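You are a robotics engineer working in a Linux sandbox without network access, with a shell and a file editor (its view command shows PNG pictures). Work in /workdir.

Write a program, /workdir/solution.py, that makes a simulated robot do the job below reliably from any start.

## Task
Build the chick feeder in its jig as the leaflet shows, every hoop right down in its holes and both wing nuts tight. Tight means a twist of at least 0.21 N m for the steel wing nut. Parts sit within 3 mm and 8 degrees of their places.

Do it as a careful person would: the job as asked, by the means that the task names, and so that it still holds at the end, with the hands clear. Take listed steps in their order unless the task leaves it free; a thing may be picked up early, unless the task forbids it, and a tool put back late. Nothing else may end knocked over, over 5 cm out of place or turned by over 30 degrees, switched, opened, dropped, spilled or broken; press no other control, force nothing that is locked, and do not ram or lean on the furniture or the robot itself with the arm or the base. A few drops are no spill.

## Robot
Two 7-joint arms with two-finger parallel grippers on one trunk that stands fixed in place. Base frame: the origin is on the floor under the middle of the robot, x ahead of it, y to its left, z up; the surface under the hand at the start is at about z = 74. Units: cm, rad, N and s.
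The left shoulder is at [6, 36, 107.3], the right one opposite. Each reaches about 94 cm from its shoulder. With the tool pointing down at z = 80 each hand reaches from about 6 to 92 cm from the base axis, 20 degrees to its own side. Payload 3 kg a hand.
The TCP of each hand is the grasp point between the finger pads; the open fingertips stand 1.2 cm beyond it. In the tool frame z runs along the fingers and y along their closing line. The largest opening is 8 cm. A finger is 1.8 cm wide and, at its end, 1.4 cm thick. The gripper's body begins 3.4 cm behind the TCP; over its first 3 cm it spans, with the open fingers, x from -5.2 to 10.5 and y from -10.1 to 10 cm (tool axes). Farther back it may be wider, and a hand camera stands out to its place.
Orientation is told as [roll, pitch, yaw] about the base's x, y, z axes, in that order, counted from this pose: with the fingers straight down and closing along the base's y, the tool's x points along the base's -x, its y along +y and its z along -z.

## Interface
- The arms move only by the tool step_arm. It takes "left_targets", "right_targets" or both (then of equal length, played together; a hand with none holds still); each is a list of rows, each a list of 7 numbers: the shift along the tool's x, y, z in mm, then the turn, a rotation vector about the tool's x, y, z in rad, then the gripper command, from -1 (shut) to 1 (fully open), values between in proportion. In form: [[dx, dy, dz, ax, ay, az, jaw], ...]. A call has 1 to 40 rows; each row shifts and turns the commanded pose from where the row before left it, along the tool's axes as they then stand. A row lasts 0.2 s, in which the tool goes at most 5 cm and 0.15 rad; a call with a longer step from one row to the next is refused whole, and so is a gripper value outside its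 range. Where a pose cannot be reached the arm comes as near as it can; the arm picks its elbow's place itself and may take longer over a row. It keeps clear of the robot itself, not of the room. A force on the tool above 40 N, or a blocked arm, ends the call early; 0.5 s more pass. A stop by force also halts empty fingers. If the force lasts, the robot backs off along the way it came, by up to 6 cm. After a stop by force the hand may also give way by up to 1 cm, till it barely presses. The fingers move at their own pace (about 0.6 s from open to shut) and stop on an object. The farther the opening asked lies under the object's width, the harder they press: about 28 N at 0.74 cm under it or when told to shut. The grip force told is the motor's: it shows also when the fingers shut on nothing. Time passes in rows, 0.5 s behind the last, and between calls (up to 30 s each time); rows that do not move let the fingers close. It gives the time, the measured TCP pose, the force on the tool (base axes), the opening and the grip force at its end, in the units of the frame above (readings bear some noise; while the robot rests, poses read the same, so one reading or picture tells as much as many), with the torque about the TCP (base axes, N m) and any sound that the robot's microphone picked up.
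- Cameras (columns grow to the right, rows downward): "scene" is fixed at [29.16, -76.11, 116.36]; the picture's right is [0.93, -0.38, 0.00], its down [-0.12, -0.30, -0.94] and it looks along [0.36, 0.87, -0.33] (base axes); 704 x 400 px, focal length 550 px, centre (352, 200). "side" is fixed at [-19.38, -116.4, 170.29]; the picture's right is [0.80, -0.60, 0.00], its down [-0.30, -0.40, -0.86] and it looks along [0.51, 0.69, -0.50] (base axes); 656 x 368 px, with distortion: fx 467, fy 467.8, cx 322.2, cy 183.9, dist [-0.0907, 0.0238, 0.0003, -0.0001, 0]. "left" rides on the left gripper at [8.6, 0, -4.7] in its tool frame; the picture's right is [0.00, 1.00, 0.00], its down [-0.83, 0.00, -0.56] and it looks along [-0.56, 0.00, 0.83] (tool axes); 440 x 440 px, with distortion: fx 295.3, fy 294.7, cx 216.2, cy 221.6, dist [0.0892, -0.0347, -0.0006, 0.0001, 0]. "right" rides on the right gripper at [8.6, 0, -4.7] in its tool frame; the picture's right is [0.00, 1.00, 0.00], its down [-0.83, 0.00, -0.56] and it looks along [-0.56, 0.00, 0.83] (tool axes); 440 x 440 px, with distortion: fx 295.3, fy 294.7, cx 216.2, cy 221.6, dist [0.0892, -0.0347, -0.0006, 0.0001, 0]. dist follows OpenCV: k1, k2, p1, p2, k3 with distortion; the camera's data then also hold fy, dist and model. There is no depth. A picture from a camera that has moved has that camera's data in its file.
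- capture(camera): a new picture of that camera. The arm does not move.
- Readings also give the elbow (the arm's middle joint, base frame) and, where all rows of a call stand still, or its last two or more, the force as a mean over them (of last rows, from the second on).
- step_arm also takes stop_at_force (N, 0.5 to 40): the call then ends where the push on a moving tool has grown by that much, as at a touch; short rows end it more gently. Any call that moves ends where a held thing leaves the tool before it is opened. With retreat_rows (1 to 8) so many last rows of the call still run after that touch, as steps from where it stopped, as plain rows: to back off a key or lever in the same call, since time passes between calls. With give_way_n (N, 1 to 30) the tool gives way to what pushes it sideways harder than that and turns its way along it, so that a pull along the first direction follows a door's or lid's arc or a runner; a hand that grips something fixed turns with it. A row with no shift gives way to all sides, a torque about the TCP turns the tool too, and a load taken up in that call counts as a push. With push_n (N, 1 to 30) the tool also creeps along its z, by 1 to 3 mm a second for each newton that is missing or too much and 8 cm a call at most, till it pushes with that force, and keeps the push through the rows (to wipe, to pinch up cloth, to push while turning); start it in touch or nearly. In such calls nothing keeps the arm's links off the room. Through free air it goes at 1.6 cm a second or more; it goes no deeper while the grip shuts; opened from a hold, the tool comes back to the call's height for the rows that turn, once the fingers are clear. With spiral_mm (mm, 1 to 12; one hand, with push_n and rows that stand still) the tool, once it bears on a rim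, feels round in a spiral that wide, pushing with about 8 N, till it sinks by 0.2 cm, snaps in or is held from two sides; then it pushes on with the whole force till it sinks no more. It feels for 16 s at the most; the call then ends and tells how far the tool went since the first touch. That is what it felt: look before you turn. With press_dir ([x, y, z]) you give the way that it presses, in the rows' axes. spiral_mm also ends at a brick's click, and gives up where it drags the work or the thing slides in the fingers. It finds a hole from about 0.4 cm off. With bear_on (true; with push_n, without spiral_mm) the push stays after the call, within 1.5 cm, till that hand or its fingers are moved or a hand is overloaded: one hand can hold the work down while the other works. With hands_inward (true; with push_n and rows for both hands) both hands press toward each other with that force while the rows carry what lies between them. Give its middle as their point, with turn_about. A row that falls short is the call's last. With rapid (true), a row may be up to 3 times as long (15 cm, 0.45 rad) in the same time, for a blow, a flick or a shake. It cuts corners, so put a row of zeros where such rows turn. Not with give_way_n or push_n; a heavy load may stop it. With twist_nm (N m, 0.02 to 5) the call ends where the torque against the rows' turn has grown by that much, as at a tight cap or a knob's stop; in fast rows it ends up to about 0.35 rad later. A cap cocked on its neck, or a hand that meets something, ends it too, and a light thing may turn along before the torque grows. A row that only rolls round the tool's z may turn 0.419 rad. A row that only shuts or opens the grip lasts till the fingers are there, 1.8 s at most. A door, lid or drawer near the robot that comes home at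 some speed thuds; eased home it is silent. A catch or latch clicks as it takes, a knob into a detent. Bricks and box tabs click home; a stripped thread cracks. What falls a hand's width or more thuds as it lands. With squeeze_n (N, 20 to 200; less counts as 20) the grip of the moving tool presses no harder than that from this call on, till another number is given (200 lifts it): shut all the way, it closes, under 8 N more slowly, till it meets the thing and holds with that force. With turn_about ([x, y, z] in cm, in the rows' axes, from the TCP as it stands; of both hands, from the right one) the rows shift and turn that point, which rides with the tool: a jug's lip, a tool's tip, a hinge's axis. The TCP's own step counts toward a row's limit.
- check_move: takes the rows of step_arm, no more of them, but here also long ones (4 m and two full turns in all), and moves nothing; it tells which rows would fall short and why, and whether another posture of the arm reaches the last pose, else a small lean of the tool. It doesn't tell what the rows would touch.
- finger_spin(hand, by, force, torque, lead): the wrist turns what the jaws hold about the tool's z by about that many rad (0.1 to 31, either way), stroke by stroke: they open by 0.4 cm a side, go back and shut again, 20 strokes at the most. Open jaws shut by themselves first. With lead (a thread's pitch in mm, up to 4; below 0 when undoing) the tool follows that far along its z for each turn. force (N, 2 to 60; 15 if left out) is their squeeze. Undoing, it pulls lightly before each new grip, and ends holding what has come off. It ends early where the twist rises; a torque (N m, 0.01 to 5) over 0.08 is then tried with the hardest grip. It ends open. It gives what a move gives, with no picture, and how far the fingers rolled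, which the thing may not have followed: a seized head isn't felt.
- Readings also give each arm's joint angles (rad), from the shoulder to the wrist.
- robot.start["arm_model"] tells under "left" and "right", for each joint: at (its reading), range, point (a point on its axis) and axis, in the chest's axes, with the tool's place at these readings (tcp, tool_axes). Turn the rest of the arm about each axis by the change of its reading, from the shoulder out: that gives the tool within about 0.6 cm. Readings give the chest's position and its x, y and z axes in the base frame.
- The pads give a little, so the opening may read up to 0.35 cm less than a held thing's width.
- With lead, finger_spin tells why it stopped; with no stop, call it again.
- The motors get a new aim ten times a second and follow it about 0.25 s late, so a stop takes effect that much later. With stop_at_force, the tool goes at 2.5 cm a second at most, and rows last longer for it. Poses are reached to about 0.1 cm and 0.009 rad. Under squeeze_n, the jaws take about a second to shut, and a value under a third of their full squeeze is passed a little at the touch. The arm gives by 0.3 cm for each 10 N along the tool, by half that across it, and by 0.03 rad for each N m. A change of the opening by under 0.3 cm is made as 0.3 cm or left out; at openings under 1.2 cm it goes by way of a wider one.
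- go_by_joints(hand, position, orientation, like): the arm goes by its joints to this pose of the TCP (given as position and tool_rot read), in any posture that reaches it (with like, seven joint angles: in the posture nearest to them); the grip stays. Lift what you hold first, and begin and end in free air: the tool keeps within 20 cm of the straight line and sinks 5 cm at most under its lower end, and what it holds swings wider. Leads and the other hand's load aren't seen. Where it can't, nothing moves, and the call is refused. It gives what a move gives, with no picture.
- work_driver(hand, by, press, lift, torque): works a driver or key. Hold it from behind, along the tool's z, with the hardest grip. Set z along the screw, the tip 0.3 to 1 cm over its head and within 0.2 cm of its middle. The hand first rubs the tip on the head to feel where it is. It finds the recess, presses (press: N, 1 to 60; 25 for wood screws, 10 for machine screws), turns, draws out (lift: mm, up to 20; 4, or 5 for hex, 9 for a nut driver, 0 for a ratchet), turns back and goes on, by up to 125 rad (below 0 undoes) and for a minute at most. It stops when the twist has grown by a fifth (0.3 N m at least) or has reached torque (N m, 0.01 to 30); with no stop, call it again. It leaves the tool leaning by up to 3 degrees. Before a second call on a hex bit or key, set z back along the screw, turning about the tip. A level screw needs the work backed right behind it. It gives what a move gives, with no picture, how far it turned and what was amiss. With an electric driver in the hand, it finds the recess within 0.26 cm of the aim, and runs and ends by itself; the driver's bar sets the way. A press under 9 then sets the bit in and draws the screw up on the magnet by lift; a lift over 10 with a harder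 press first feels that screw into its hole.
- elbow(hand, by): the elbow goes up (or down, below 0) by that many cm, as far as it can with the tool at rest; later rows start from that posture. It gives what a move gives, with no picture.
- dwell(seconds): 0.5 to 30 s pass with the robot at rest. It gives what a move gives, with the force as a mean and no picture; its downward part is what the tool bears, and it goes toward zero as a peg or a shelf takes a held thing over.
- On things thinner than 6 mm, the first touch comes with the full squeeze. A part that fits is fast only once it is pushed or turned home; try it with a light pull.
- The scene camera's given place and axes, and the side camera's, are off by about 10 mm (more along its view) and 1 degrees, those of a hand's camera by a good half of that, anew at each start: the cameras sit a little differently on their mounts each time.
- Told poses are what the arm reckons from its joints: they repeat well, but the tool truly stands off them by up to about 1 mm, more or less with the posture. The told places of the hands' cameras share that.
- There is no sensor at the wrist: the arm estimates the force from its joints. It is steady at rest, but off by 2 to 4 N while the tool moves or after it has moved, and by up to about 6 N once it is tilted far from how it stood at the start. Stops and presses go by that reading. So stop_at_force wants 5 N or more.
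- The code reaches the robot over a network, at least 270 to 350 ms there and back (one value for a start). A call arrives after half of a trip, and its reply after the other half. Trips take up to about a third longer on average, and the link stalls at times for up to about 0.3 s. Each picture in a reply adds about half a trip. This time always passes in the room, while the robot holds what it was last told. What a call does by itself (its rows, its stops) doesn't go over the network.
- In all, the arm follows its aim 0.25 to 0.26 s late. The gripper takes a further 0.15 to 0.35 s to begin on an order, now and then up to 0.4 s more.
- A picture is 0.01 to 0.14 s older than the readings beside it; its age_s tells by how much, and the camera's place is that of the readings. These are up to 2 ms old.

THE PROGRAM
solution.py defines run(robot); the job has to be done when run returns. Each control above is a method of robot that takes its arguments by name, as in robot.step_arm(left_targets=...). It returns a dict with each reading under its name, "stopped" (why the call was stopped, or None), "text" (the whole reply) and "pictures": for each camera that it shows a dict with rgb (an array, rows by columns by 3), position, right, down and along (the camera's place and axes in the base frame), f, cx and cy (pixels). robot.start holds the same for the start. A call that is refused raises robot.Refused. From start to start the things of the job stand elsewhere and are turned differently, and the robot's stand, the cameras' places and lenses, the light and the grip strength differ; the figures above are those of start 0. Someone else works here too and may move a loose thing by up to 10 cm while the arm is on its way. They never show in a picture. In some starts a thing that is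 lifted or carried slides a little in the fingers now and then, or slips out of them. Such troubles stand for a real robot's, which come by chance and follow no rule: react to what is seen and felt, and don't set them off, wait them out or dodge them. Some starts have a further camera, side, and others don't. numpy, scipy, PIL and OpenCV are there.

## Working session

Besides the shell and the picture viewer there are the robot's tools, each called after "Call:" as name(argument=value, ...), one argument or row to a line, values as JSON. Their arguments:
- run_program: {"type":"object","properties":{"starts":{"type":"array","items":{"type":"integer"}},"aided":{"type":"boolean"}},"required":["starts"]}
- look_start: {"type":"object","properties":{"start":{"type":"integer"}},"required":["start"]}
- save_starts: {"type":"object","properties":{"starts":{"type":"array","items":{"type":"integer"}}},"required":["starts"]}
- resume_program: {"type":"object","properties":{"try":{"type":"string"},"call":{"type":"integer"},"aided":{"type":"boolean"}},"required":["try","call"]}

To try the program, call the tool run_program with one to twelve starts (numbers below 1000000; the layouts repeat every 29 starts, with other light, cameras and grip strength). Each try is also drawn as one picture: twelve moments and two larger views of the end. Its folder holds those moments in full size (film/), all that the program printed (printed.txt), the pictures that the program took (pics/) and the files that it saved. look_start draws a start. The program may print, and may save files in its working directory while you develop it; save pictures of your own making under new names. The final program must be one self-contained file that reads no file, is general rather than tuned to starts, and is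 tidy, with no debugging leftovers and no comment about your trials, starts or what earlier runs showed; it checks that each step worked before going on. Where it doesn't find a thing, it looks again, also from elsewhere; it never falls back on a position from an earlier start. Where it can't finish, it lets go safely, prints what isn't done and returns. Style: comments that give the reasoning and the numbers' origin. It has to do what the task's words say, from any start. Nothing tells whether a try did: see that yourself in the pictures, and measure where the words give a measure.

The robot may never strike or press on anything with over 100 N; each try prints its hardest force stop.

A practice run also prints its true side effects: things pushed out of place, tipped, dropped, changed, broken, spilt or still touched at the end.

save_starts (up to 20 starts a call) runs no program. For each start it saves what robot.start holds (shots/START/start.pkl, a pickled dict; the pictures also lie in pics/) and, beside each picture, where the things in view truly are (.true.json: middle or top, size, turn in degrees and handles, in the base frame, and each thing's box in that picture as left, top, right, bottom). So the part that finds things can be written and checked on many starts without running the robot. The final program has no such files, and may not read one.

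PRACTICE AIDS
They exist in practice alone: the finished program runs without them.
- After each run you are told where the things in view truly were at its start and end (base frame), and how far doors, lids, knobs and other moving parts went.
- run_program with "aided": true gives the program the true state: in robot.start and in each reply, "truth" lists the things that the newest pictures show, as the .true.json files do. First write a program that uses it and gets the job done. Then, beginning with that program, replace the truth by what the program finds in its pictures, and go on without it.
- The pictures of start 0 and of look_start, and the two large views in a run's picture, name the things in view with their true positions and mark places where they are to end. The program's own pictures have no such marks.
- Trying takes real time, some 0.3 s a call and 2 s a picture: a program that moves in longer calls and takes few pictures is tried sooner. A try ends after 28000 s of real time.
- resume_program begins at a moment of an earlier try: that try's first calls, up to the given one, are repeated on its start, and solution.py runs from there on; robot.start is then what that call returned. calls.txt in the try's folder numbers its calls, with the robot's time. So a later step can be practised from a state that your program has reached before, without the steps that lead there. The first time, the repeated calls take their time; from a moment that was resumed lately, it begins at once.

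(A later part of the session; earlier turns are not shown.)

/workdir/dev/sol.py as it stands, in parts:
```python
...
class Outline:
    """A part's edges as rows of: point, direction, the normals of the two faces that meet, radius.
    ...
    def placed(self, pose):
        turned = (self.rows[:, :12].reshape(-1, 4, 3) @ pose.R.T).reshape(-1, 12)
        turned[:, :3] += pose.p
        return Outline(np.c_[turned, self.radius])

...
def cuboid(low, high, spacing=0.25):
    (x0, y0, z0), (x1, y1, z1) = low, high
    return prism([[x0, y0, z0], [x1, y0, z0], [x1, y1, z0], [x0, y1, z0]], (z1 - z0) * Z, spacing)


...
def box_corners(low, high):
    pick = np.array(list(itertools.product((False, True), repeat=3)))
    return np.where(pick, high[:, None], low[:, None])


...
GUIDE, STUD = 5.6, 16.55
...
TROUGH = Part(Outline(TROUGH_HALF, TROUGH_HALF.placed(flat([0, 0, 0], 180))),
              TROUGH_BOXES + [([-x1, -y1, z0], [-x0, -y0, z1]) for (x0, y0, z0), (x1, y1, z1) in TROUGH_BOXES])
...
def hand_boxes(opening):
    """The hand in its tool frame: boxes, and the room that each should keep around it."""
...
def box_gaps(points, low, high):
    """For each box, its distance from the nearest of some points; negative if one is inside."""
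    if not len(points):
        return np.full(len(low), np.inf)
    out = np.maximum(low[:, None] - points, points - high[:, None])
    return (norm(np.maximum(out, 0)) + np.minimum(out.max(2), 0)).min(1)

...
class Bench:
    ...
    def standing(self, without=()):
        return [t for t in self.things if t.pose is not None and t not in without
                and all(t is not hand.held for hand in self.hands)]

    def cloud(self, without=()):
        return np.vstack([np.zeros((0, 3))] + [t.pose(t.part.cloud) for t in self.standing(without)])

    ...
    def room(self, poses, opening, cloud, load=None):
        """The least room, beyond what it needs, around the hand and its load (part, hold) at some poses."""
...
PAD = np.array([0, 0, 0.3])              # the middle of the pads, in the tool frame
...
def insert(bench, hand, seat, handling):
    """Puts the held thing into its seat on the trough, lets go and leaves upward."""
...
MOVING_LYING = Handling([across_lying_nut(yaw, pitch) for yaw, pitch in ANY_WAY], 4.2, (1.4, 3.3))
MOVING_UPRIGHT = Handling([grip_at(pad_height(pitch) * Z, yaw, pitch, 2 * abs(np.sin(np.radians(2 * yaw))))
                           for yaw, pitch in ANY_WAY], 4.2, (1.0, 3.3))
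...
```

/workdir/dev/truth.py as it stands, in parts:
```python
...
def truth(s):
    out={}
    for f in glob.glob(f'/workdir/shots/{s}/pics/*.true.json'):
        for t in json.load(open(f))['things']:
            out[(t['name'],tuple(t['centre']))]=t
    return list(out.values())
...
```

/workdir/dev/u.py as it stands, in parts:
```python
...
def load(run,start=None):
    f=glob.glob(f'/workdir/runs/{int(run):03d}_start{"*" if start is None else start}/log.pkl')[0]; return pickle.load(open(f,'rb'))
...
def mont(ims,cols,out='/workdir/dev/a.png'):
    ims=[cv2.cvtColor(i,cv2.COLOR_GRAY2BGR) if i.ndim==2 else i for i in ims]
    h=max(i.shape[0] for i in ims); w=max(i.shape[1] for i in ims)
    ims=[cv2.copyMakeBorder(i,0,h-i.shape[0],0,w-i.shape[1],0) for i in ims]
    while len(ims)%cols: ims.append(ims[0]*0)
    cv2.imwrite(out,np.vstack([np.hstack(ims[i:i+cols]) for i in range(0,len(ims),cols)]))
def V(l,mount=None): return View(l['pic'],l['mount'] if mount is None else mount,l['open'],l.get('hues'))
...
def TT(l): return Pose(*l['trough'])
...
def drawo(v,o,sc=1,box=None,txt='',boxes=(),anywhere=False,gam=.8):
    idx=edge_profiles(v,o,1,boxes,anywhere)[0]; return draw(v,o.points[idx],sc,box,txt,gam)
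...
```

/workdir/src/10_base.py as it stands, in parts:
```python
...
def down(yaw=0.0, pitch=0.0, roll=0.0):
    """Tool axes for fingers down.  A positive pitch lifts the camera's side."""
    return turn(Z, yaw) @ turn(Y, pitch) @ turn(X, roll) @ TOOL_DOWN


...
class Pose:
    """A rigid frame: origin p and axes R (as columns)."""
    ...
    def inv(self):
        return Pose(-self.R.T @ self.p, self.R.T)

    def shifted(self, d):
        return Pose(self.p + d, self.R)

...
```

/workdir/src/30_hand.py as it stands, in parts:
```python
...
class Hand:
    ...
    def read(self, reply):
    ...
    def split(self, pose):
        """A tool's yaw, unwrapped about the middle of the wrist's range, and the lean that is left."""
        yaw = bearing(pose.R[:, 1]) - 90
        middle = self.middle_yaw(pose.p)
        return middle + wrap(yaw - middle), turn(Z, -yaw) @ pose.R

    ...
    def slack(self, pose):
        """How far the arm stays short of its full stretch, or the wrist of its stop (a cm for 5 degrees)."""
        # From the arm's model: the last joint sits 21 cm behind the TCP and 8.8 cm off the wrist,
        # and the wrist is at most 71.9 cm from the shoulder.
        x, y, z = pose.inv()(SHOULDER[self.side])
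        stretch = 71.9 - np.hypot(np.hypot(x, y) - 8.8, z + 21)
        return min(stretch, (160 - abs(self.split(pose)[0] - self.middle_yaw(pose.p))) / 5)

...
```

```bash
cd /workdir && cat src/70_nuts.py src/90_run.py dev/harness.py dev/e10.py dev/t.py dev/sv.py dev/state.py dev/build.sh dev/truth.py dev/u.py
```

```text
# ------------------------------------------------------------- the wing nuts

LYING = Pose(NUT_RADIUS * Z, turn(X, 90))     # a nut on its side, with its wings level
# Near the bench the hand can pitch from -27 degrees, where its camera comes near it, to 46, where
# the box on its back does.  That turns a lying nut to within 17 degrees of upright; it falls the rest.
LOW_PITCH, HIGH_PITCH = -27, 46
TIPPED = Pose(NUT_RADIUS * np.sin(np.radians(90 + LOW_PITCH - HIGH_PITCH)) * Z, turn(X, 90 + LOW_PITCH - HIGH_PITCH))


def across_lying_nut(yaw, pitch):
    """A grip midway between the two points of a lying nut that the pads will meet."""
    points = LYING(np.vstack([WING, WING * [-1, 1, 1], [[NUT_RADIUS, 0, 0], [-NUT_RADIUS, 0, 0]]]))
    along = points @ heading(yaw + 90)
    ends = [np.average(points, axis=0, weights=np.exp(k * along / 0.08)) for k in (-1, 1)]
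    askew = abs((ends[1] - ends[0]) @ heading(yaw))
    return grip_at(at_height((ends[0] + ends[1]) / 2, pad_height(pitch)), yaw, pitch, 2 * askew, LYING)


TURNING_UP = Handling([grip_at(np.array([0, -WING_LEVEL - 0.05, pad_height(HIGH_PITCH)]), -90, HIGH_PITCH, 0, LYING)],
                      4.4, (2.6, 3.3))
ANY_WAY = list(itertools.product(range(0, 360, 15), (-24, -17, -9, 0, 12, 24, 38)))
MOVING_LYING = Handling([across_lying_nut(yaw, pitch) for yaw, pitch in ANY_WAY], 4.2, (1.4, 3.3))
MOVING_UPRIGHT = Handling([grip_at(pad_height(pitch) * Z, yaw, pitch, 2 * abs(np.sin(np.radians(2 * yaw))))
                           for yaw, pitch in ANY_WAY], 4.2, (1.0, 3.3))


def study_nut(bench, nut):
    """Finds out from close by how a nut stands or lies."""
    hand = max(bench.hands, key=lambda hand: min(hand.slack(Pose(nut.pose.p + 8 * Z, down())), 8) - norm(hand.aim.p - nut.pose.p) / 8)
    centre = nut.pose(nut.part.cloud.mean(0))
    views, level = close_looks(bench, hand, at_height(centre, bench.height + 0.7)), (hand.trough.p[2] - RIM) * Z
    others, blockers, fits = bench.standing([nut]), bench.blockers([nut]), []
    # An upright nut mirrors the wood in its sides, so the edges decide between the two ways.
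    for rests in ([flat(level, yaw) for yaw in range(0, 180, 15)], [flat(level, yaw) @ LYING for yaw in range(0, 360, 15)]):
        for share, guess in match_shape(views, NUT, "steel", rests, centre, 3.0, others)[:2] if views else []:
            place = lambda v: sliding(guess)(v).nudged([0, 0, 0, 0, 0, np.radians(v[3])]).shifted(v[4] * Z)
            pose, edges = fit_outline(views, NUT.outline, place, np.array([0.1, 0.1, 6, 8, 0.05]), (5, 3, 2, 1.5),
                                      lambda pose: NUT.solids(pose) + blockers)
            fits.append((edges + 0.2 * share, pose))
    merit, pose = max(fits, key=lambda fit: fit[0], default=(0, None))
    note(f"study {hand.side} {[round(f[0], 2) for f in fits]} {pose and np.round(pose(Z), 1)} {pose and round(pose.R[2, 2])}")
    if merit < 0.6:
        bench.add("blemish", NUT_SPOT, nut.pose) if nut.part is NUT_SPOT else None
        raise Mishap("there is no nut where one seemed to be")
    nut.part, nut.pose = NUT, pose


def free_spots(bench, nut, rest, handling, hands):
    """Pairs (cost, flat pose) on the near half of the bench where one of some hands could take a resting nut."""
    cloud, spots = bench.cloud([nut]), []
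    for x, y in itertools.product((40, 46, 54, 62), range(-42, 43, 7)):
        if norm(cloud[:, :2] - [x, y]).min() > 5:
            for yaw in range(0, 360, 45):
                spot = flat([x, y, bench.height], yaw)
                cost = min(effort(bench, hand, spot @ rest @ hold.inv(), handling.opening, cloud)
                           for hand in hands for _, hold in handling.grips)
                if cost < np.inf:
                    spots.append((cost + norm(spot.p - nut.pose.p) / 30, spot))
    return sorted(spots, key=lambda spot: spot[0])


def stand_up(bench, nut, targets):
    """Moves and turns a nut until it stands upright where a hand can take it to its stud."""
    cloud, upright = bench.cloud(), HANDLING["nut"]
    able = [hand for hand in bench.hands if any(effort(bench, hand, target @ hold.inv(), upright.opening, cloud) < np.inf
                                                for _, target in targets for _, hold in upright.grips)]
    for _ in range(7):
        study_nut(bench, nut)
        if nut.pose.R[2, 2] > 0.7:
            direct = plan(bench, [nut], upright, targets)
            if direct and direct[0] < 9:
                return
            ways = [(MOVING_UPRIGHT, free_spots(bench, nut, Pose([0, 0, 0]), upright, able), Pose([0, 0, 0]))]
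        else:
            ways = [(TURNING_UP, free_spots(bench, nut, Pose([0, 0, 0]), upright, able), TIPPED),
                    (MOVING_LYING, free_spots(bench, nut, LYING, TURNING_UP, bench.hands), LYING)]
        for handling, spots, rest in ways:
            choice = plan(bench, [nut], handling, [(cost, spot @ rest) for cost, spot in spots])
            if choice and (handling is not TURNING_UP or choice[0] < 13):
                break
        else:
            raise Trouble("no hand can get at the nut")
        cost, hand, _, hold, index = choice
        note(f"plan nut move {hand.side} {cost:.1f} up={handling is TURNING_UP} to {np.round(spots[index][1].p)} {spots[index][1].yaw:.0f} pitch {angle_between((nut.pose @ hold.inv()).R, down(hand.split(nut.pose @ hold.inv())[0])):.0f} yaw {hand.split(nut.pose @ hold.inv())[0]:.0f}")
        pick(bench, hand, nut, hold, handling)
        set_down(bench, hand, spots[index][1] @ rest, handling.opening)
    raise Trouble("the nut would not stand up")


NUT_TRAVEL, THREAD_PITCH = 0.57, 0.1


def run_down(bench, nut):
    """Screws a nut down its stud in quarter turns and tightens it."""
    def tool(hand, swing, sunk=0.0):
        R = down(hand.trough.yaw + (180 if nut.seat.p[0] > 0 else 0) + swing, NUT_PITCH)
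        return Pose(hand.trough(nut.seat.p) + (1.55 - sunk) * Z - R @ PAD, R)

    def arc(start, end, sunk, step, sink=0.0):
        n = int(np.ceil(abs(end - start) / step))
        return [tool(hand, start + (end - start) * t, sunk + sink * t) for t in np.arange(1, n + 1) / n]

    hand = max(bench.hands, key=lambda hand: min(hand.slack(tool(hand, swing)) for swing in (-45, 0, 45)))
    hand.jaw = 4.4
    bench.travel(hand, tool(hand, 0, -3))
    follow_trough(bench, hand, hand.look(), bench.blockers([bench.trough]) + hand.solids())
    hand.settle(tool(hand, 0))
    start, turned = 0, 0
    for stroke in range(34):
        sunk = min(THREAD_PITCH * turned / 360, NUT_TRAVEL)
        hand.grip(0)
        m0, width, f0 = hand.moment[2], hand.opening, hand.force
        stopped = hand.follow(arc(start, -45, sunk, 6, 0.025), twist_nm=0.45)
        now = wrap(hand.split(hand.pose)[0] - hand.split(tool(hand, 0))[0])
        m1, w1, f1 = hand.moment[2], hand.opening, hand.force
        hand.grip(4.4)
        hand.look()
        note(f"stroke {stroke} turned {turned:.0f} {start:.0f}->{now:.0f} w {width} {w1} M {m0:.2f} {m1:.2f} {hand.moment[2]:.2f} F {f0} {f1} {hand.force} {bool(stopped)} {[(t['centre'], t['yaw'], t['tilt']) for t in truths(hand, 'nut') if norm(t['centre'] - nut.pose.p) < 3]}")
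        turned += start - now
        if m1 - hand.moment[2] > 0.3 and turned > 1900:
            break
        start = min(now + 90, 45)
        hand.follow(arc(now, start, sunk, 8))
    nut.seat = nut.seat.shifted(-NUT_TRAVEL * Z)
    hand.move(hand.aim.shifted(4 * Z), 0.8)

# ------------------------------------------------------------------- the job

def prepare(bench):
    """Calibrates both cameras and finds every part."""
    trough = None
    for hand in bench.hands:
        hand.move(Pose(at_height(hand.aim.p, max(hand.aim.p[2], BENCH + 26)), hand.aim.R))
    for hand in (bench.right, bench.left):
        other = bench.other(hand)
        other.follow(other.swing(bench.parking(other)))
        calibrate(hand, trough or find_trough(hand))
        trough = hand.trough
    bench.height = (bench.left.trough.p[2] + bench.right.trough.p[2]) / 2 - RIM
    bench.trough = bench.add("trough", TROUGH, trough)
    bench.trough.seat = Pose([0, 0, 0])
    return survey(bench, ["leaflet", "rack", "block", "bar", "bracket", "bracket", "nut", "nut"])


PARTITION_SEATS = [either_way(flat([x, 0, FLOOR + PARTITION_HEIGHT], 90)) for x in (GUIDE, -GUIDE)]
HOOP_SEATS = [either_way(flat([x, 0, HOOP_DROP - HANDLING["hoop"].entry], 90)) for x in HOLES[::-2, 0]]
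BRACKET_SEATS = [[flat([STUD, 0, END_PLATE], 0)], [flat([-STUD, 0, END_PLATE], 180)]]
NUT_SEATS = [either_way(flat([x, 0, STUD_TOP - HANDLING["nut"].entry], 90)) for x in (STUD, -STUD)]
BAR_SEATS = [either_way(flat([0, 0, END_PLATE + SLOT_BOTTOM + PIN_RADIUS], 0))]


# ---- dev harness
import pickle, time
np.set_printoptions(suppress=True,precision=3,linewidth=200)
LOG=[]; TAG=['']
_look=Hand.look
def _logged(s):
    r=s.robot.capture(camera=s.side); pic=r['pictures'][s.side]
    import sys
    LOG.append(dict(tag=TAG[0] or sys._getframe(1).f_code.co_name,side=s.side,pic=pic,p=s.pose.p,R=s.pose.R,q=s.joints,open=s.opening,truth=r.get('truth'),mount=s.mount.copy(),hues=s.hues,aim=(s.aim.p,s.aim.R),hold=s.held and (s.held.name,s.hold.p,s.hold.R),t=s.reply['time_s'],trough=None if s.trough is None else (s.trough.p,s.trough.R)))
    s.truth=r.get('truth')
    return View(pic,s.mount,s.opening,s.hues)
Hand.look=_logged
def show(s,tag=''):
    print(tag,s.side[0],'t%.0f'%s.reply['time_s'],s.pose.p,np.round(np.degrees(s.reply[s.side+'_tool_rot']),1),'F',s.force,'M',s.moment,'op',s.opening,(s.reply['stopped'] or '')[:90])
def dump(): pickle.dump(LOG,open('log.pkl','wb'))
def run(robot):
    try: main(robot)
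    finally: dump()

NOTES=[]; NOW=[0]
_read=Hand.read
def _rd(s,reply):
    _read(s,reply); NOW[0]=reply['time_s']
    if reply.get('stopped'): note('STOP '+reply['stopped'][:110]+' %s F%s'%(s.pose.p,s.force))
Hand.read=_rd
def note(t): NOTES.append('%4.0f #%d %s'%(NOW[0],len(LOG)-1,t))
_dump=dump
def dump():
    _dump(); open('notes.txt','w').write('\n'.join(NOTES)+'\n')

# ---- checkpoints for resume_program
MARKS=[]
def _pp(P): return None if P is None else (P.p.tolist(),P.R.tolist())
def _pq(P): return None if P is None else Pose(*P)
def _pname(part): return next(k for k,v in globals().items() if v is part)
def mark(B,label):
    T=B.things; ix=lambda t: None if t is None or t not in T else T.index(t)
    MARKS.append(dict(label=label,t=NOW[0],height=B.height,things=[(t.name,_pname(t.part),_pp(t.pose),ix(t.holder),_pp(t.seat),getattr(t,'tight',False)) for t in T],
      hands=[dict(mount=h.mount.tolist(),trough=_pp(h.trough),hues=None if h.hues is None else [x.tolist() for x in h.hues],aim=_pp(h.aim),jaw=h.jaw,held=ix(h.held),hold=_pp(h.hold)) for h in B.hands]))
def restore(robot,S):
    B=Bench(robot); B.height=S['height']
    for n,p,P,_,seat,tight in S['things']: t=B.add(n,globals()[p],_pq(P)); t.seat=_pq(seat); t.tight=tight
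    for t,row in zip(B.things,S['things']): t.holder=None if row[3] is None else B.things[row[3]]
    B.trough=next(t for t in B.things if t.name=='trough')
    for h,d in zip(B.hands,S['hands']):
        h.mount=np.array(d['mount']); h.trough=_pq(d['trough']); h.hues=[np.array(x) for x in d['hues']]; h.aim=_pq(d['aim']); h.jaw=d['jaw']
        h.held=None if d['held'] is None else B.things[d['held']]; h.hold=_pq(d['hold'])
    return B
_dump2=dump
def dump():
    _dump2(); pickle.dump(MARKS,open('marks.pkl','wb'))
def truths(h,name): return [t for t in (h.truth or []) if name in t['name']]
def main(robot):
    B=Bench(robot); print('missing',prepare(B))
    for t in B.things: note(f'{t.name} {t.pose.p} {t.pose.yaw:.1f}')
    try:
        build_in(B,'partition',PARTITION_SEATS); build_in(B,'hoop',HOOP_SEATS); build_in(B,'bracket',BRACKET_SEATS); mark(B,'nuts'); build_in(B,'bar',BAR_SEATS)
    except Trouble as e: print('TROUBLE',e)
    for h in B.hands:
        h.look(); note(str([(t['name'][-5:],t['tilt']) for t in h.truth or []]))
    for h in B.hands: B.park(h)
    B.left.look(); print([t['tilt'] for t in truths(B.left,'hoop')])
from sv import *
import time
I=Pose([0,0,0])
def desc(c,nut):
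    if c is None: return 'NONE'
    T=nut.pose@c[3].inv(); y,lean=c[1].split(T)
    return '%.1f %s y%.0f p%.0f'%(c[0],c[1].side[0],y,np.degrees(np.arcsin(-lean[0,2])))
for s in range(29):
    B=final_bench(s); out=[]
    for nut in [t for t in B.things if t.name=='nut']:
        h=MOVING_UPRIGHT if nut.pose.R[2,2]>.7 else MOVING_LYING
        tg=[(0,flat([42,-7,74],y)@(I if h is MOVING_UPRIGHT else LYING)) for y in range(0,360,90)]
        up=plan(B,[nut],TURNING_UP,[(0,flat([42,-7,74],y)@TIPPED) for y in range(0,360,90)]) if h is MOVING_LYING else None
        out.append(desc(plan(B,[nut],h,tg),nut)+(' UP '+desc(up,nut) if up else ''))
    cl=B.cloud([t for t in B.things if t.name=='nut'])
    sw=[]
    for hand,k in ((B.left,1),(B.right,-1)):
        P=[Pose(B.trough.pose([k*STUD,0,-3.67+1.55])-down(90+(180 if k>0 else 0)+a,-25)@PAD,down(90+(180 if k>0 else 0)+a,-25)) for a in (-45,-20,0,20,45)]
        sw.append('%.1f/%.1f'%(min(map(hand.slack,P)),B.room(P,4.4,cl)))
    print(s,out,sw)
t0=time.time(); sp=free_spots(B,nut,I,HANDLING['nut'],[B.left]); print(len(sp),time.time()-t0)
from u import *
class FakeBench(Bench):
    def __init__(s,h): s.things=[]; s.height=h; s.hands=[]
def bench_of(run,s,i=0):
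    import sol
    S=pickle.load(open(f'/workdir/runs/{run:03d}_start{s}/marks.pkl','rb'))[i]
    B=FakeBench(S['height'])
    for n,p,P,_,seat,tight in S['things']:
        t=B.add(n,getattr(sol,p),Pose(*P)); t.seat=seat and Pose(*seat)
    B.trough=B.things[0]
    for side,d in zip(('left','right'),S['hands']):
        h=Hand.__new__(Hand); h.side=side; h.sign=1 if side=='left' else -1; h.held=None; h.trough=Pose(*d['trough']); h.aim=h.pose=Pose(*d['aim']); B.hands.append(h); setattr(B,side,h)
    return B
def final_bench(s):
    """state at nut time from the truth"""
    import sol
    B=FakeBench(74.); T=truth(s); g=lambda n:[t for t in T if t['name']==n]
    c=g('feeder trough')[0]['centre']; TP=flat([c[0],c[1],79.35],90)
    B.trough=B.add('trough',TROUGH,TP)
    for n,seats in (('partition',PARTITION_SEATS),('hoop',HOOP_SEATS),('bracket',BRACKET_SEATS)):
        for x in seats: B.add(n,PARTS[n],TP@x[0]).seat=x[0]
    h=g('wire hoop'); B.add('rack',RACK,flat(at_height(np.mean([x['centre'] for x in h],0),74),h[0]['yaw']))
    p=g('trough partition'); B.add('block',BLOCK,flat(at_height(np.mean([x['centre'] for x in p],0),74),p[0]['yaw']))
    b=g('red spinner bar')[0]; B.add('bar',BAR,flat(at_height(b['centre'],74.85),b['yaw']))
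    B.add('leaflet',LEAFLET,flat([c[0]+25.5,c[1],74],-90)@Pose([0,0,0],turn(X,-LEAFLET_LEAN)))
    for n in g('steel wing nut'):
        P=flat(at_height(n['centre'],74),n['yaw'])
        B.add('nut',NUT,P@LYING@Pose(-Z) if n['tilt'] else P)
    for side in ('left','right'):
        h=Hand.__new__(Hand); h.side=side; h.sign=1 if side=='left' else -1; h.held=None; h.trough=TP; B.hands.append(h); setattr(B,side,h)
    return B
"""state.py run start [label-index]: lists marks with their call numbers, or writes dev/st.py"""
import sys,pickle,glob,re
d=glob.glob(f'/workdir/runs/{int(sys.argv[1]):03d}*_start{sys.argv[2]}')[0]
M=pickle.load(open(d+'/marks.pkl','rb'))
calls=[l for l in open(d+'/calls.txt')]
def callno(t):
    best=None
    for l in calls:
        m=re.match(r'\s*(\d+)\D+?([\d.]+)',l)
        if m and float(m.group(2))<=t+0.051: best=int(m.group(1))
    return best
if len(sys.argv)<4:
    print(' | '.join(f"{i}:{m['label']}@{callno(m['t'])}" for i,m in enumerate(M)))
else:
    m=M[int(sys.argv[3])]; open('/workdir/dev/st.py','w').write('STATE='+repr(m).replace('np.float64','float')+'\n'); print(d,m['label'],'call',callno(m['t']),m['t'])
#!/bin/bash
cd /workdir; if [ -n "$1" ]; then cat src/*.py dev/harness.py dev/st.py dev/$1.py > solution.py; else cat src/*.py | grep -v '^ *\(note\|mark\)(' > solution.py; fi
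cat src/*.py > dev/sol.py; python3 -m py_compile solution.py
import json,glob
def truth(s):
    out={}
    for f in glob.glob(f'/workdir/shots/{s}/pics/*.true.json'):
        for t in json.load(open(f))['things']:
            out[(t['name'],tuple(t['centre']))]=t
    return list(out.values())
if __name__=='__main__':
  for s in range(29):
    T=truth(s)
    def f(n): return ' '.join(f"({t['centre'][0]:.0f},{t['centre'][1]:.0f} y{t['yaw']:.0f}{' t%d z%.1f'%(t['tilt'],t['centre'][2]) if 'nut' in n else ''})" for t in T if t['name']==n)
    h=[t for t in T if t['name']=='wire hoop']
    print(s,'blk',f('partition block'),'hoop',len(h),h[0]['centre'][:2],h[-1]['centre'][:2],h[0]['yaw'],'br',f('fork bracket'),'bar',f('red spinner bar'),'nut',f('steel wing nut'), set(t['name'] for t in T)-{'partition block','wire hoop','fork bracket','red spinner bar','steel wing nut','trough partition'} or '')
  print({(t['name'],tuple(t['size'])) for s in range(29) for t in truth(s)})
  print({(t['name'],tuple(t['foot_top_z'])) for s in range(29) for t in truth(s)})
import sys,pickle,glob,cv2,numpy as np
sys.path.insert(0,'/workdir/dev')
from sol import *
from truth import truth
import sol; sol.note=lambda t:print(t); sol.mark=lambda *a:None
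np.set_printoptions(suppress=True,precision=3,linewidth=200)
def load(run,start=None):
    f=glob.glob(f'/workdir/runs/{int(run):03d}_start{"*" if start is None else start}/log.pkl')[0]; return pickle.load(open(f,'rb'))
def starts(run): return sorted(int(f.split('start')[1].split('/')[0]) for f in glob.glob(f'/workdir/runs/{int(run):03d}_start*/log.pkl'))
def mont(ims,cols,out='/workdir/dev/a.png'):
    ims=[cv2.cvtColor(i,cv2.COLOR_GRAY2BGR) if i.ndim==2 else i for i in ims]
    h=max(i.shape[0] for i in ims); w=max(i.shape[1] for i in ims)
    ims=[cv2.copyMakeBorder(i,0,h-i.shape[0],0,w-i.shape[1],0) for i in ims]
    while len(ims)%cols: ims.append(ims[0]*0)
    cv2.imwrite(out,np.vstack([np.hstack(ims[i:i+cols]) for i in range(0,len(ims),cols)]))
def V(l,mount=None): return View(l['pic'],l['mount'] if mount is None else mount,l['open'],l.get('hues'))
def draw(v,pts=(),sc=1.,box=None,txt='',gam=.8,pts2=()):
    im=v.rgb[:,:,::-1]; x0=y0=0
    if box is not None:
        x0,y0,x1,y1=[int(b) for b in box]; im=cv2.getRectSubPix(np.ascontiguousarray(im),(x1-x0,y1-y0),((x0+x1-1)/2,(y0+y1-1)/2))
    im=cv2.resize(im,None,fx=sc,fy=sc,interpolation=cv2.INTER_CUBIC if sc>=1 else cv2.INTER_AREA)
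    im=(255*(im/255.)**gam).astype(np.uint8)
    for P,col in ((pts,(0,255,0)),(pts2,(0,0,255))):
      if len(P):
        for u in v.project(np.array(P).reshape(-1,3)):
            c=(u-[x0,y0]+.5)*sc-.5; cv2.circle(im,(int(c[0]*16),int(c[1]*16)),12,col,-1,cv2.LINE_AA,4)
    if txt: cv2.putText(im,txt,(3,13),0,.45,(0,255,255),1)
    return im
def around(v,p,half): u=v.project(p); return (u[0]-half,u[1]-half,u[0]+half,u[1]+half)
def grid(v,o,ex,ey,w,h,res=.02,step=.5,gam=.75,txt=''):
    nx,ny=int(w/res/2),int(h/res/2)
    a,b=np.meshgrid(np.arange(-nx,nx+1)*res,-np.arange(-ny,ny+1)*res)
    im=v.sample(v.rgb,np.array(o)+a[...,None]*ex+b[...,None]*ey)[:,:,::-1]; im=(255*(im/255.)**gam).astype(np.uint8).copy()
    for i in range(-60,61):
        for j in range(-60,61):
            u,t=int(round(i*step/res+nx)),int(round(-j*step/res+ny))
            if 0<=u<=2*nx and 0<=t<=2*ny: cv2.circle(im,(u,t),2 if (i%2==0 and j%2==0) else 1,(0,0,255) if i==0 or j==0 else (0,255,0),-1)
    if txt: cv2.putText(im,txt,(3,13),0,.45,(0,255,255),1)
    return im
def TT(l): return Pose(*l['trough'])
def tr(run,s,name): return [t for t in pickle.load(open(f'/workdir/runs/{int(run):03d}_start{s}/truth.pkl','rb')) if t['name']==name]
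def drawo(v,o,sc=1,box=None,txt='',boxes=(),anywhere=False,gam=.8):
    idx=edge_profiles(v,o,1,boxes,anywhere)[0]; return draw(v,o.points[idx],sc,box,txt,gam)
def survey_views(run,s):
    L=load(run,s)
    if run==10:
        M=pickle.load(open('/workdir/dev/m10.pkl','rb')); return [V(l,M[s,l['side']][0]) for l in L if l['tag']=='survey'],flat(*M[s,'left'][1:])
    return [V(l) for l in L if l['tag']=='survey'],TT(L[-1])
def hues_of(run,s,side,T,mount):
    shots=[V(l,mount) for l in load(run,s) if l['side']==side and l['tag'] in('cal','calibrate')]
    ar=patch(Pose([0,0,-RIM]),24,16,.5); areas=patch(Pose([0,0,FLOOR]),11,2,.5),ar[np.abs(ar[...,1])>8][None]
    return [np.median(np.vstack([v.sample(v.hue,T(a))[v.shows(v.project(T(a)))] for v in shots]),axis=0) for a in areas]
def survey2(run,s):
    vs,T=survey_views(run,s)
    for side,part in (('right',vs[:4]),('left',vs[4:])):
        m=Rotation.from_matrix((part[0].told.inv()@part[0].cam).R).as_rotvec(); m=np.r_[(part[0].told.inv()@part[0].cam).p,m]
        h=hues_of(run,s,side,T,m)
        for v in part: v.hues=h
    return vs,T
```

```bash
cd /workdir && python3 - <<'E'
import sys; sys.path.insert(0,'dev')
from truth import truth
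import json,glob
for s in (0,1,5):
    T=truth(s); print(s,sorted(set(t['name'] for t in T)))
print(json.load(open(glob.glob('shots/0/pics/*scene.true.json')[0])).keys())
print([t for t in truth(0) if 'nut' in t['name']])
import pickle
for f in sorted(glob.glob('runs/0*_start*/marks.pkl')):
    M=pickle.load(open(f,'rb'))
    if M: print(f, [round(x,1) for x in M[0]['hands'][0]['trough'][0]], len(M))
E
ls runs | tail -30
```

```text
0 ['fork bracket', 'partition block', 'red spinner bar', 'steel wing nut', 'trough partition', 'wire hoop']
1 ['fork bracket', 'partition block', 'red spinner bar', 'steel wing nut', 'trough partition', 'wire hoop']
5 ['fork bracket', 'partition block', 'red spinner bar', 'steel wing nut', 'trough partition', 'wire hoop']
dict_keys(['time_s', 'things'])
[{'name': 'steel wing nut', 'centre': [72.2, -2.3, 75.0], 'size': [3.1, 1.4, 2.0], 'yaw': -84.0, 'tilt': 0, 'foot_top_z': [74.0, 76.0]}, {'name': 'steel wing nut', 'centre': [71.8, -13.7, 74.7], 'size': [3.1, 1.4, 2.0], 'yaw': 79.0, 'tilt': 90, 'foot_top_z': [74.0, 75.4]}]
runs/017_start1/marks.pkl [58.9, -11.8, 79.3] 14
runs/017_start10/marks.pkl [58.9, 3.1, 79.4] 14
runs/017_start11/marks.pkl [59.0, -11.9, 79.3] 14
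runs/017_start13/marks.pkl [58.9, -2.0, 79.3] 15
runs/017_start15/marks.pkl [59.1, 3.1, 79.3] 14
runs/017_start4/marks.pkl [59.0, 3.1, 79.3] 14
runs/017_start6/marks.pkl [58.9, -12.0, 79.3] 15
runs/017_start7/marks.pkl [59.1, -6.9, 79.5] 14
runs/019_start16/marks.pkl [59.0, -7.0, 79.4] 1
runs/019_start17/marks.pkl [59.1, -7.0, 79.4] 1
runs/019_start18/marks.pkl [59.0, -1.9, 79.3] 1
runs/019_start19/marks.pkl [59.0, -2.1, 79.4] 1
runs/019_start20/marks.pkl [64.0, 3.0, 79.3] 1
runs/019_start21/marks.pkl [64.1, -2.0, 79.3] 1
runs/019_start22/marks.pkl [59.0, -12.0, 79.3] 1
runs/019_start6/marks.pkl [58.9, -12.0, 79.3] 1
010_start8
010_start9
011_start0
011_start12
011_start28
011_start5
012_start5
013_start5
014_start12
014_start5
015_start12
015_start5
016_start5
017_start1
017_start10
017_start11
017_start13
017_start15
017_start4
017_start6
017_start7
018_start6
019_start16
019_start17
019_start18
019_start19
019_start20
019_start21
019_start22
019_start6
```

```bash
cd /workdir && python3 - <<'E'
import re
s=open('dev/sv.py').read()
s=s.replace("c=g('feeder trough')[0]['centre']; TP","c=CENTRES[s]; TP")
s=s.replace("def final_bench(s):","""CENTRES={}
for f in sorted(glob.glob('/workdir/runs/*_start*/log.pkl')):
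    st=int(f.split('start')[1].split('/')[0])%29
    if st in CENTRES: continue
    try:
        L=pickle.load(open(f,'rb'))
        if L and L[-1].get('trough'): CENTRES[st]=L[-1]['trough'][0]
    except Exception: pass
def final_bench(s):""")
open('dev/sv.py','w').write(s)
t=open('dev/t.py').read().replace("for s in range(29):","for s in sorted(CENTRES):")
open('dev/t.py','w').write(t)
E
dev/build.sh; cd dev; time python3 t.py
```

```text
0 ['NONE', 'NONE'] ['13.6/-0.5', '14.4/-0.5']
1 ['NONE', '2.5 r y134 p-0'] ['15.4/-0.5', '15.6/-0.5']
3 ['6.7 r y177 p-17', '0.8 r y2 p-0'] ['12.4/-0.5', '15.1/-0.5']
4 ['2.6 l y-154 p-0', '0.9 r y-29 p-0'] ['17.4/-0.5', '18.1/-0.5']
5 ['1.5 r y110 p-0', '1.7 r y136 p-0'] ['17.1/-0.5', '16.6/-0.5']
6 ['2.2 r y196 p-0', '1.8 r y24 p-0'] ['15.3/-0.5', '15.6/-0.5']
7 ['1.9 r y193 p-0', '2.2 r y-32 p-9'] ['17.0/-0.5', '16.6/-0.5']
8 ['9.5 l y-177 p-9', '1.1 r y-43 p-0'] ['13.7/-0.5', '14.5/-0.5']
9 ['2.4 r y150 p-0', '1.7 r y-55 p-0'] ['17.1/-0.5', '16.6/-0.5']
10 ['4.0 r y206 p12', '2.0 r y200 p-0'] ['17.4/-0.5', '18.2/-0.5']
11 ['1.9 r y167 p-0', '0.7 r y3 p-0'] ['15.2/-0.5', '15.6/-0.5']
12 ['4.3 r y168 p-9', '1.9 r y172 p-0'] ['17.1/-0.5', '16.6/-0.5']
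13 ['2.9 r y158 p-9', '1.2 r y88 p-0'] ['18.4/-0.5', '17.6/-0.5']
14 ['7.9 r y219 p24', 'NONE'] ['14.6/-0.5', '13.5/-0.5']
15 ['3.2 l y-166 p-9', '1.9 r y191 p-0 UP 9.6 r y-79 p46'] ['17.4/-0.5', '18.0/-0.5']
16 ['5.9 r y173 p-17', '1.9 r y191 p-0'] ['17.0/-0.5', '16.6/-0.5']
17 ['1.3 r y13 p-0', '1.0 r y42 p-0'] ['17.1/-0.5', '16.6/-0.5']
18 ['NONE', '1.9 r y195 p-0'] ['18.4/-0.5', '17.6/-0.5']
19 ['4.0 r y196 p-17', '1.8 r y149 p-0'] ['18.4/-0.5', '17.6/-0.5']
20 ['2.7 r y179 p-0', 'NONE'] ['14.7/-0.5', '13.5/-0.5']
21 ['3.1 r y180 p0', '0.8 r y8 p-0'] ['13.7/-0.5', '14.5/-0.5']
22 ['4.5 r y177 p-9', '0.9 r y-20 p-0'] ['15.4/-0.5', '15.6/-0.5']
27 ['1.4 r y-37 p-0', '3.0 r y166 p-9'] ['8.9/-0.5', '14.5/-0.5']
28 ['9.5 r y187 p-0', '6.9 r y179 p-0'] ['8.8/-0.5', '9.5/-0.5']
290 1.3156237602233887
real	1m26.007s
user	1m25.265s
sys	0m0.576s
```

```bash
cd /workdir/dev && cat > t.py <<'E'
from sv import *
def why(B,pose,opening,without=()):
    low,high,need=hand_boxes(opening); out=[]
    for t in B.standing(without):
        g=box_gaps(pose.inv()(t.pose(t.part.cloud)),low,high)-need
        if g.min()<0.3: out.append((t.name,int(g.argmin()),round(float(g.min()),2)))
    z=pose(box_corners(low,high))[...,2].min(1)-B.height-need
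    return out,(int(z.argmin()),round(float(z.min()),2))
B=final_bench(5); nuts=[t for t in B.things if t.name=='nut']
for a in (-45,-20,0,20,45):
    R=down(270+a,-25); P=Pose(B.trough.pose([STUD,0,-3.67+1.55])-R@PAD,R)
    print(a,why(B,P,4.4,nuts),why(B,P,3.1,nuts))
for s in (0,1,14,18,20,8,28):
    B=final_bench(s)
    print(s,B.trough.pose.p,[(t.name,t.pose.p.round(1),round(t.pose.yaw)) for t in B.things if t.name in('nut','bar','rack','block','leaflet')])
    for nut in [t for t in B.things if t.name=='nut']:
        h=MOVING_UPRIGHT if nut.pose.R[2,2]>.7 else MOVING_LYING; res=[]; cl=B.cloud()
        for hand in B.hands:
            for c,hold in h.grips:
                T=nut.pose@hold.inv(); sl=min(hand.slack(T),hand.slack(T.shifted(7*Z)))
                if sl>-1: res.append((min(sl-.7,B.room([T.shifted(r*Z) for r in (0,2,5)],h.opening,cl)),sl,hand,T))
        res.sort(key=lambda r:-r[0])
        for m,sl,hand,T in res[:2]:
            y,lean=hand.split(T); print('    ',round(m,2),round(sl,1),hand.side,round(y),round(np.degrees(np.arcsin(-lean[0,2]))),why(B,T,h.opening))
E
python3 t.py
```

```text
-45 ([('trough', 2, -0.12), ('bracket', 2, 0.22)], (0, 1.91)) ([('trough', 2, -0.02), ('bracket', 2, 0.22)], (0, 1.91))
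-20 ([('bracket', 2, 0.22)], (0, 1.91)) ([('bracket', 2, 0.22)], (0, 1.91))
0 ([('bracket', 0, 0.27)], (0, 1.91)) ([('bracket', 0, 0.22)], (0, 1.91))
20 ([('bracket', 0, 0.22)], (0, 1.91)) ([('bracket', 0, 0.22)], (0, 1.91))
45 ([('trough', 0, -0.12), ('bracket', 0, 0.22)], (0, 1.91)) ([('trough', 0, -0.02), ('bracket', 0, 0.22)], (0, 1.91))
0 [64.08  -1.943 79.35 ] [('rack', array([81.9, 17.1, 74. ]), -91), ('block', array([52.6, 22. , 74. ]), -100), ('bar', array([ 82.6, -13.4,  74.8]), -93), ('leaflet', array([89.6, -1.9, 74. ]), -90), ('nut', array([72.2, -2.3, 74. ]), -84), ('nut', array([ 70.8, -13.5,  74.7]), 79)]
     -0.39 0.7 left -174 -9 ([('trough', 3, -0.02), ('hoop', 6, -0.39), ('hoop', 6, -0.18)], (0, 0.03))
     -0.39 2.5 right 186 -9 ([('trough', 3, -0.02), ('hoop', 6, -0.39), ('hoop', 6, -0.18)], (0, 0.03))
     -0.01 3.8 right 184 -17 ([('trough', 2, 0.12), ('bar', 7, -0.01)], (0, 0.03))
     -0.31 6.8 right 184 -9 ([('trough', 3, 0.16), ('hoop', 6, -0.31)], (0, 0.03))
1 [ 59.04  -11.874  79.35 ] [('rack', array([76. , -4.3, 74. ]), -89), ('block', array([51. , 13.6, 74. ]), -100), ('bar', array([ 84.1, -35.3,  74.8]), 14), ('leaflet', array([ 84.5, -11.9,  74. ]), -90), ('nut', array([ 67.1, -12.5,  74.7]), 170), ('nut', array([ 71.2, -21.2,  74.7]), 14)]
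     -0.46 8.4 right 185 -9 ([('trough', 3, -0.08), ('hoop', 6, -0.46), ('hoop', 6, -0.26)], (0, 0.03))
     -0.47 11.0 right 170 -9 ([('trough', 1, -0.12), ('hoop', 6, -0.03), ('hoop', 6, -0.19)], (0, 0.03))
     1.24 8.4 right 29 12 ([], (0, 0.03))
     1.24 10.7 right 119 -17 ([], (0, 0.03))
14 [64.011  3.006 79.35 ] [('rack', array([80.6, 18.3, 74. ]), -88), ('block', array([68.5, 37.1, 74. ]), -118), ('bar', array([ 76.8, -20.4,  74.8]), 94), ('leaflet', array([89.5,  3. , 74. ]), -90), ('nut', array([83. , -2.2, 74.7]), 174), ('nut', array([ 70.7, -14. ,  74.7]), 97)]
     1.24 2.2 right 189 24 ([], (0, 0.03))
     1.24 2.4 right 204 24 ([], (0, 0.03))
     -0.15 6.8 right 187 -9 ([('trough', 3, -0.04)], (0, 0.03))
     -0.19 5.7 right 7 12 ([('trough', 0, -0.05), ('bracket', 9, -0.04)], (0, 0.03))
18 [59.025 -2.06  79.35 ] [('rack', array([76.2, 16.7, 74. ]), -88), ('block', array([51. , 24.6, 74. ]), -103), ('bar', array([ 78.9, -23.6,  74.8]), -86), ('leaflet', array([84.5, -2.1, 74. ]), -90), ('nut', array([ 68.1, -10.1,  74.7]), -78), ('nut', array([72.1, -3.6, 74. ]), -75)]
     -1.0 8.2 right 177 -17 ([('trough', 0, -0.25), ('hoop', 6, 0.11), ('hoop', 6, -0.04), ('bar', 7, 0.02)], (0, 0.03))
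     -1.05 0.8 left -183 -9 ([('trough', 0, -0.26), ('hoop', 6, -0.62), ('hoop', 6, -0.77)], (0, 0.03))
     1.24 6.4 left -195 12 ([], (0, 0.03))
     1.24 6.0 left -180 12 ([], (0, 0.03))
20 [63.971  3.036 79.35 ] [('rack', array([80.3, 17.5, 74. ]), -98), ('block', array([53.1, 34.8, 74. ]), -107), ('bar', array([ 82.6, -13.8,  74.8]), -90), ('leaflet', array([89.5,  3. , 74. ]), -90), ('nut', array([ 74.4, -16.5,  74.7]), -76), ('nut', array([73. , -5.5, 74.7]), -100)]
     1.24 6.2 right -16 12 ([], (0, 0.03))
     1.24 5.9 right -1 12 ([], (0, 0.03))
     -1.4 3.3 right 5 12 ([('trough', 0, -0.35), ('hoop', 8, -0.4), ('hoop', 8, -1.25)], (0, 0.03))
     -1.5 -0.2 left -175 -9 ([('trough', 2, -0.38), ('hoop', 6, -0.86), ('hoop', 6, -0.62)], (0, 0.03))
8 [63.983 -2.033 79.35 ] [('rack', array([78.5, 18. , 74. ]), -91), ('block', array([52. , 14.5, 74. ]), -128), ('bar', array([ 80.1, -36.7,  74.8]), -174), ('leaflet', array([89.5, -2. , 74. ]), -90), ('nut', array([73.7, -0.5, 74.7]), -117), ('nut', array([ 77.4, -26.7,  74.7]), 47)]
     0.15 1.4 left -177 -9 ([('hoop', 6, 0.15), ('hoop', 6, 0.29), ('rack', 3, 0.14)], (0, 0.03))
     0.15 1.1 right 183 -9 ([('hoop', 6, 0.15), ('hoop', 6, 0.29), ('rack', 3, 0.14)], (0, 0.03))
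     1.24 9.4 right 47 -9 ([], (0, 0.03))
     1.24 7.2 right 47 0 ([], (0, 0.03))
28 [69.052 -1.973 79.35 ] [('rack', array([81.4, 20.3, 74. ]), -87), ('block', array([57.7, 17.2, 74. ]), -113), ('bar', array([ 87.3, -24.6,  74.8]), -106), ('leaflet', array([94.6, -2. , 74. ]), -90), ('nut', array([78.7, -4.4, 74.7]), 7), ('nut', array([ 78.2, -17.1,  74.7]), -151)]
     0.07 0.9 right 187 0 ([('trough', 6, 0.07)], (0, 0.03))
     0.0 1.2 right 172 0 ([('trough', 6, 0.0), ('hoop', 6, 0.09)], (0, 0.03))
     0.96 2.0 right 179 -9 ([], (0, 0.03))
     0.33 1.9 right 194 -9 ([('trough', 3, 0.2)], (0, 0.03))
```

```bash
cd /workdir/dev && cat > t.py <<'E'
from u import *
L=load(17,4)
ims=[]
idx=[i for i,l in enumerate(L) if l['tag']=='measure_hold' and l['hold'] and l['hold'][0]=='bracket']
print(idx)
for i in [2,3,idx[0],idx[-1]]:
    l=L[i]; v=V(l,L[-1]['mount'] if l['side']==L[-1]['side'] else [x for x in L if x['side']==l['side']][-1]['mount'])
    T=TT([x for x in L if x['side']==l['side']][-1] if i<10 else l)
    o=Outline(*(cuboid(lo,hi,.5) for lo,hi in TROUGH.boxes[[2,3,7,8]])).placed(T)
    ims.append(drawo(v,o,1.7,txt=str(i)))
mont(ims,2)
E
python3 t.py
```

```text
[84, 88]
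```

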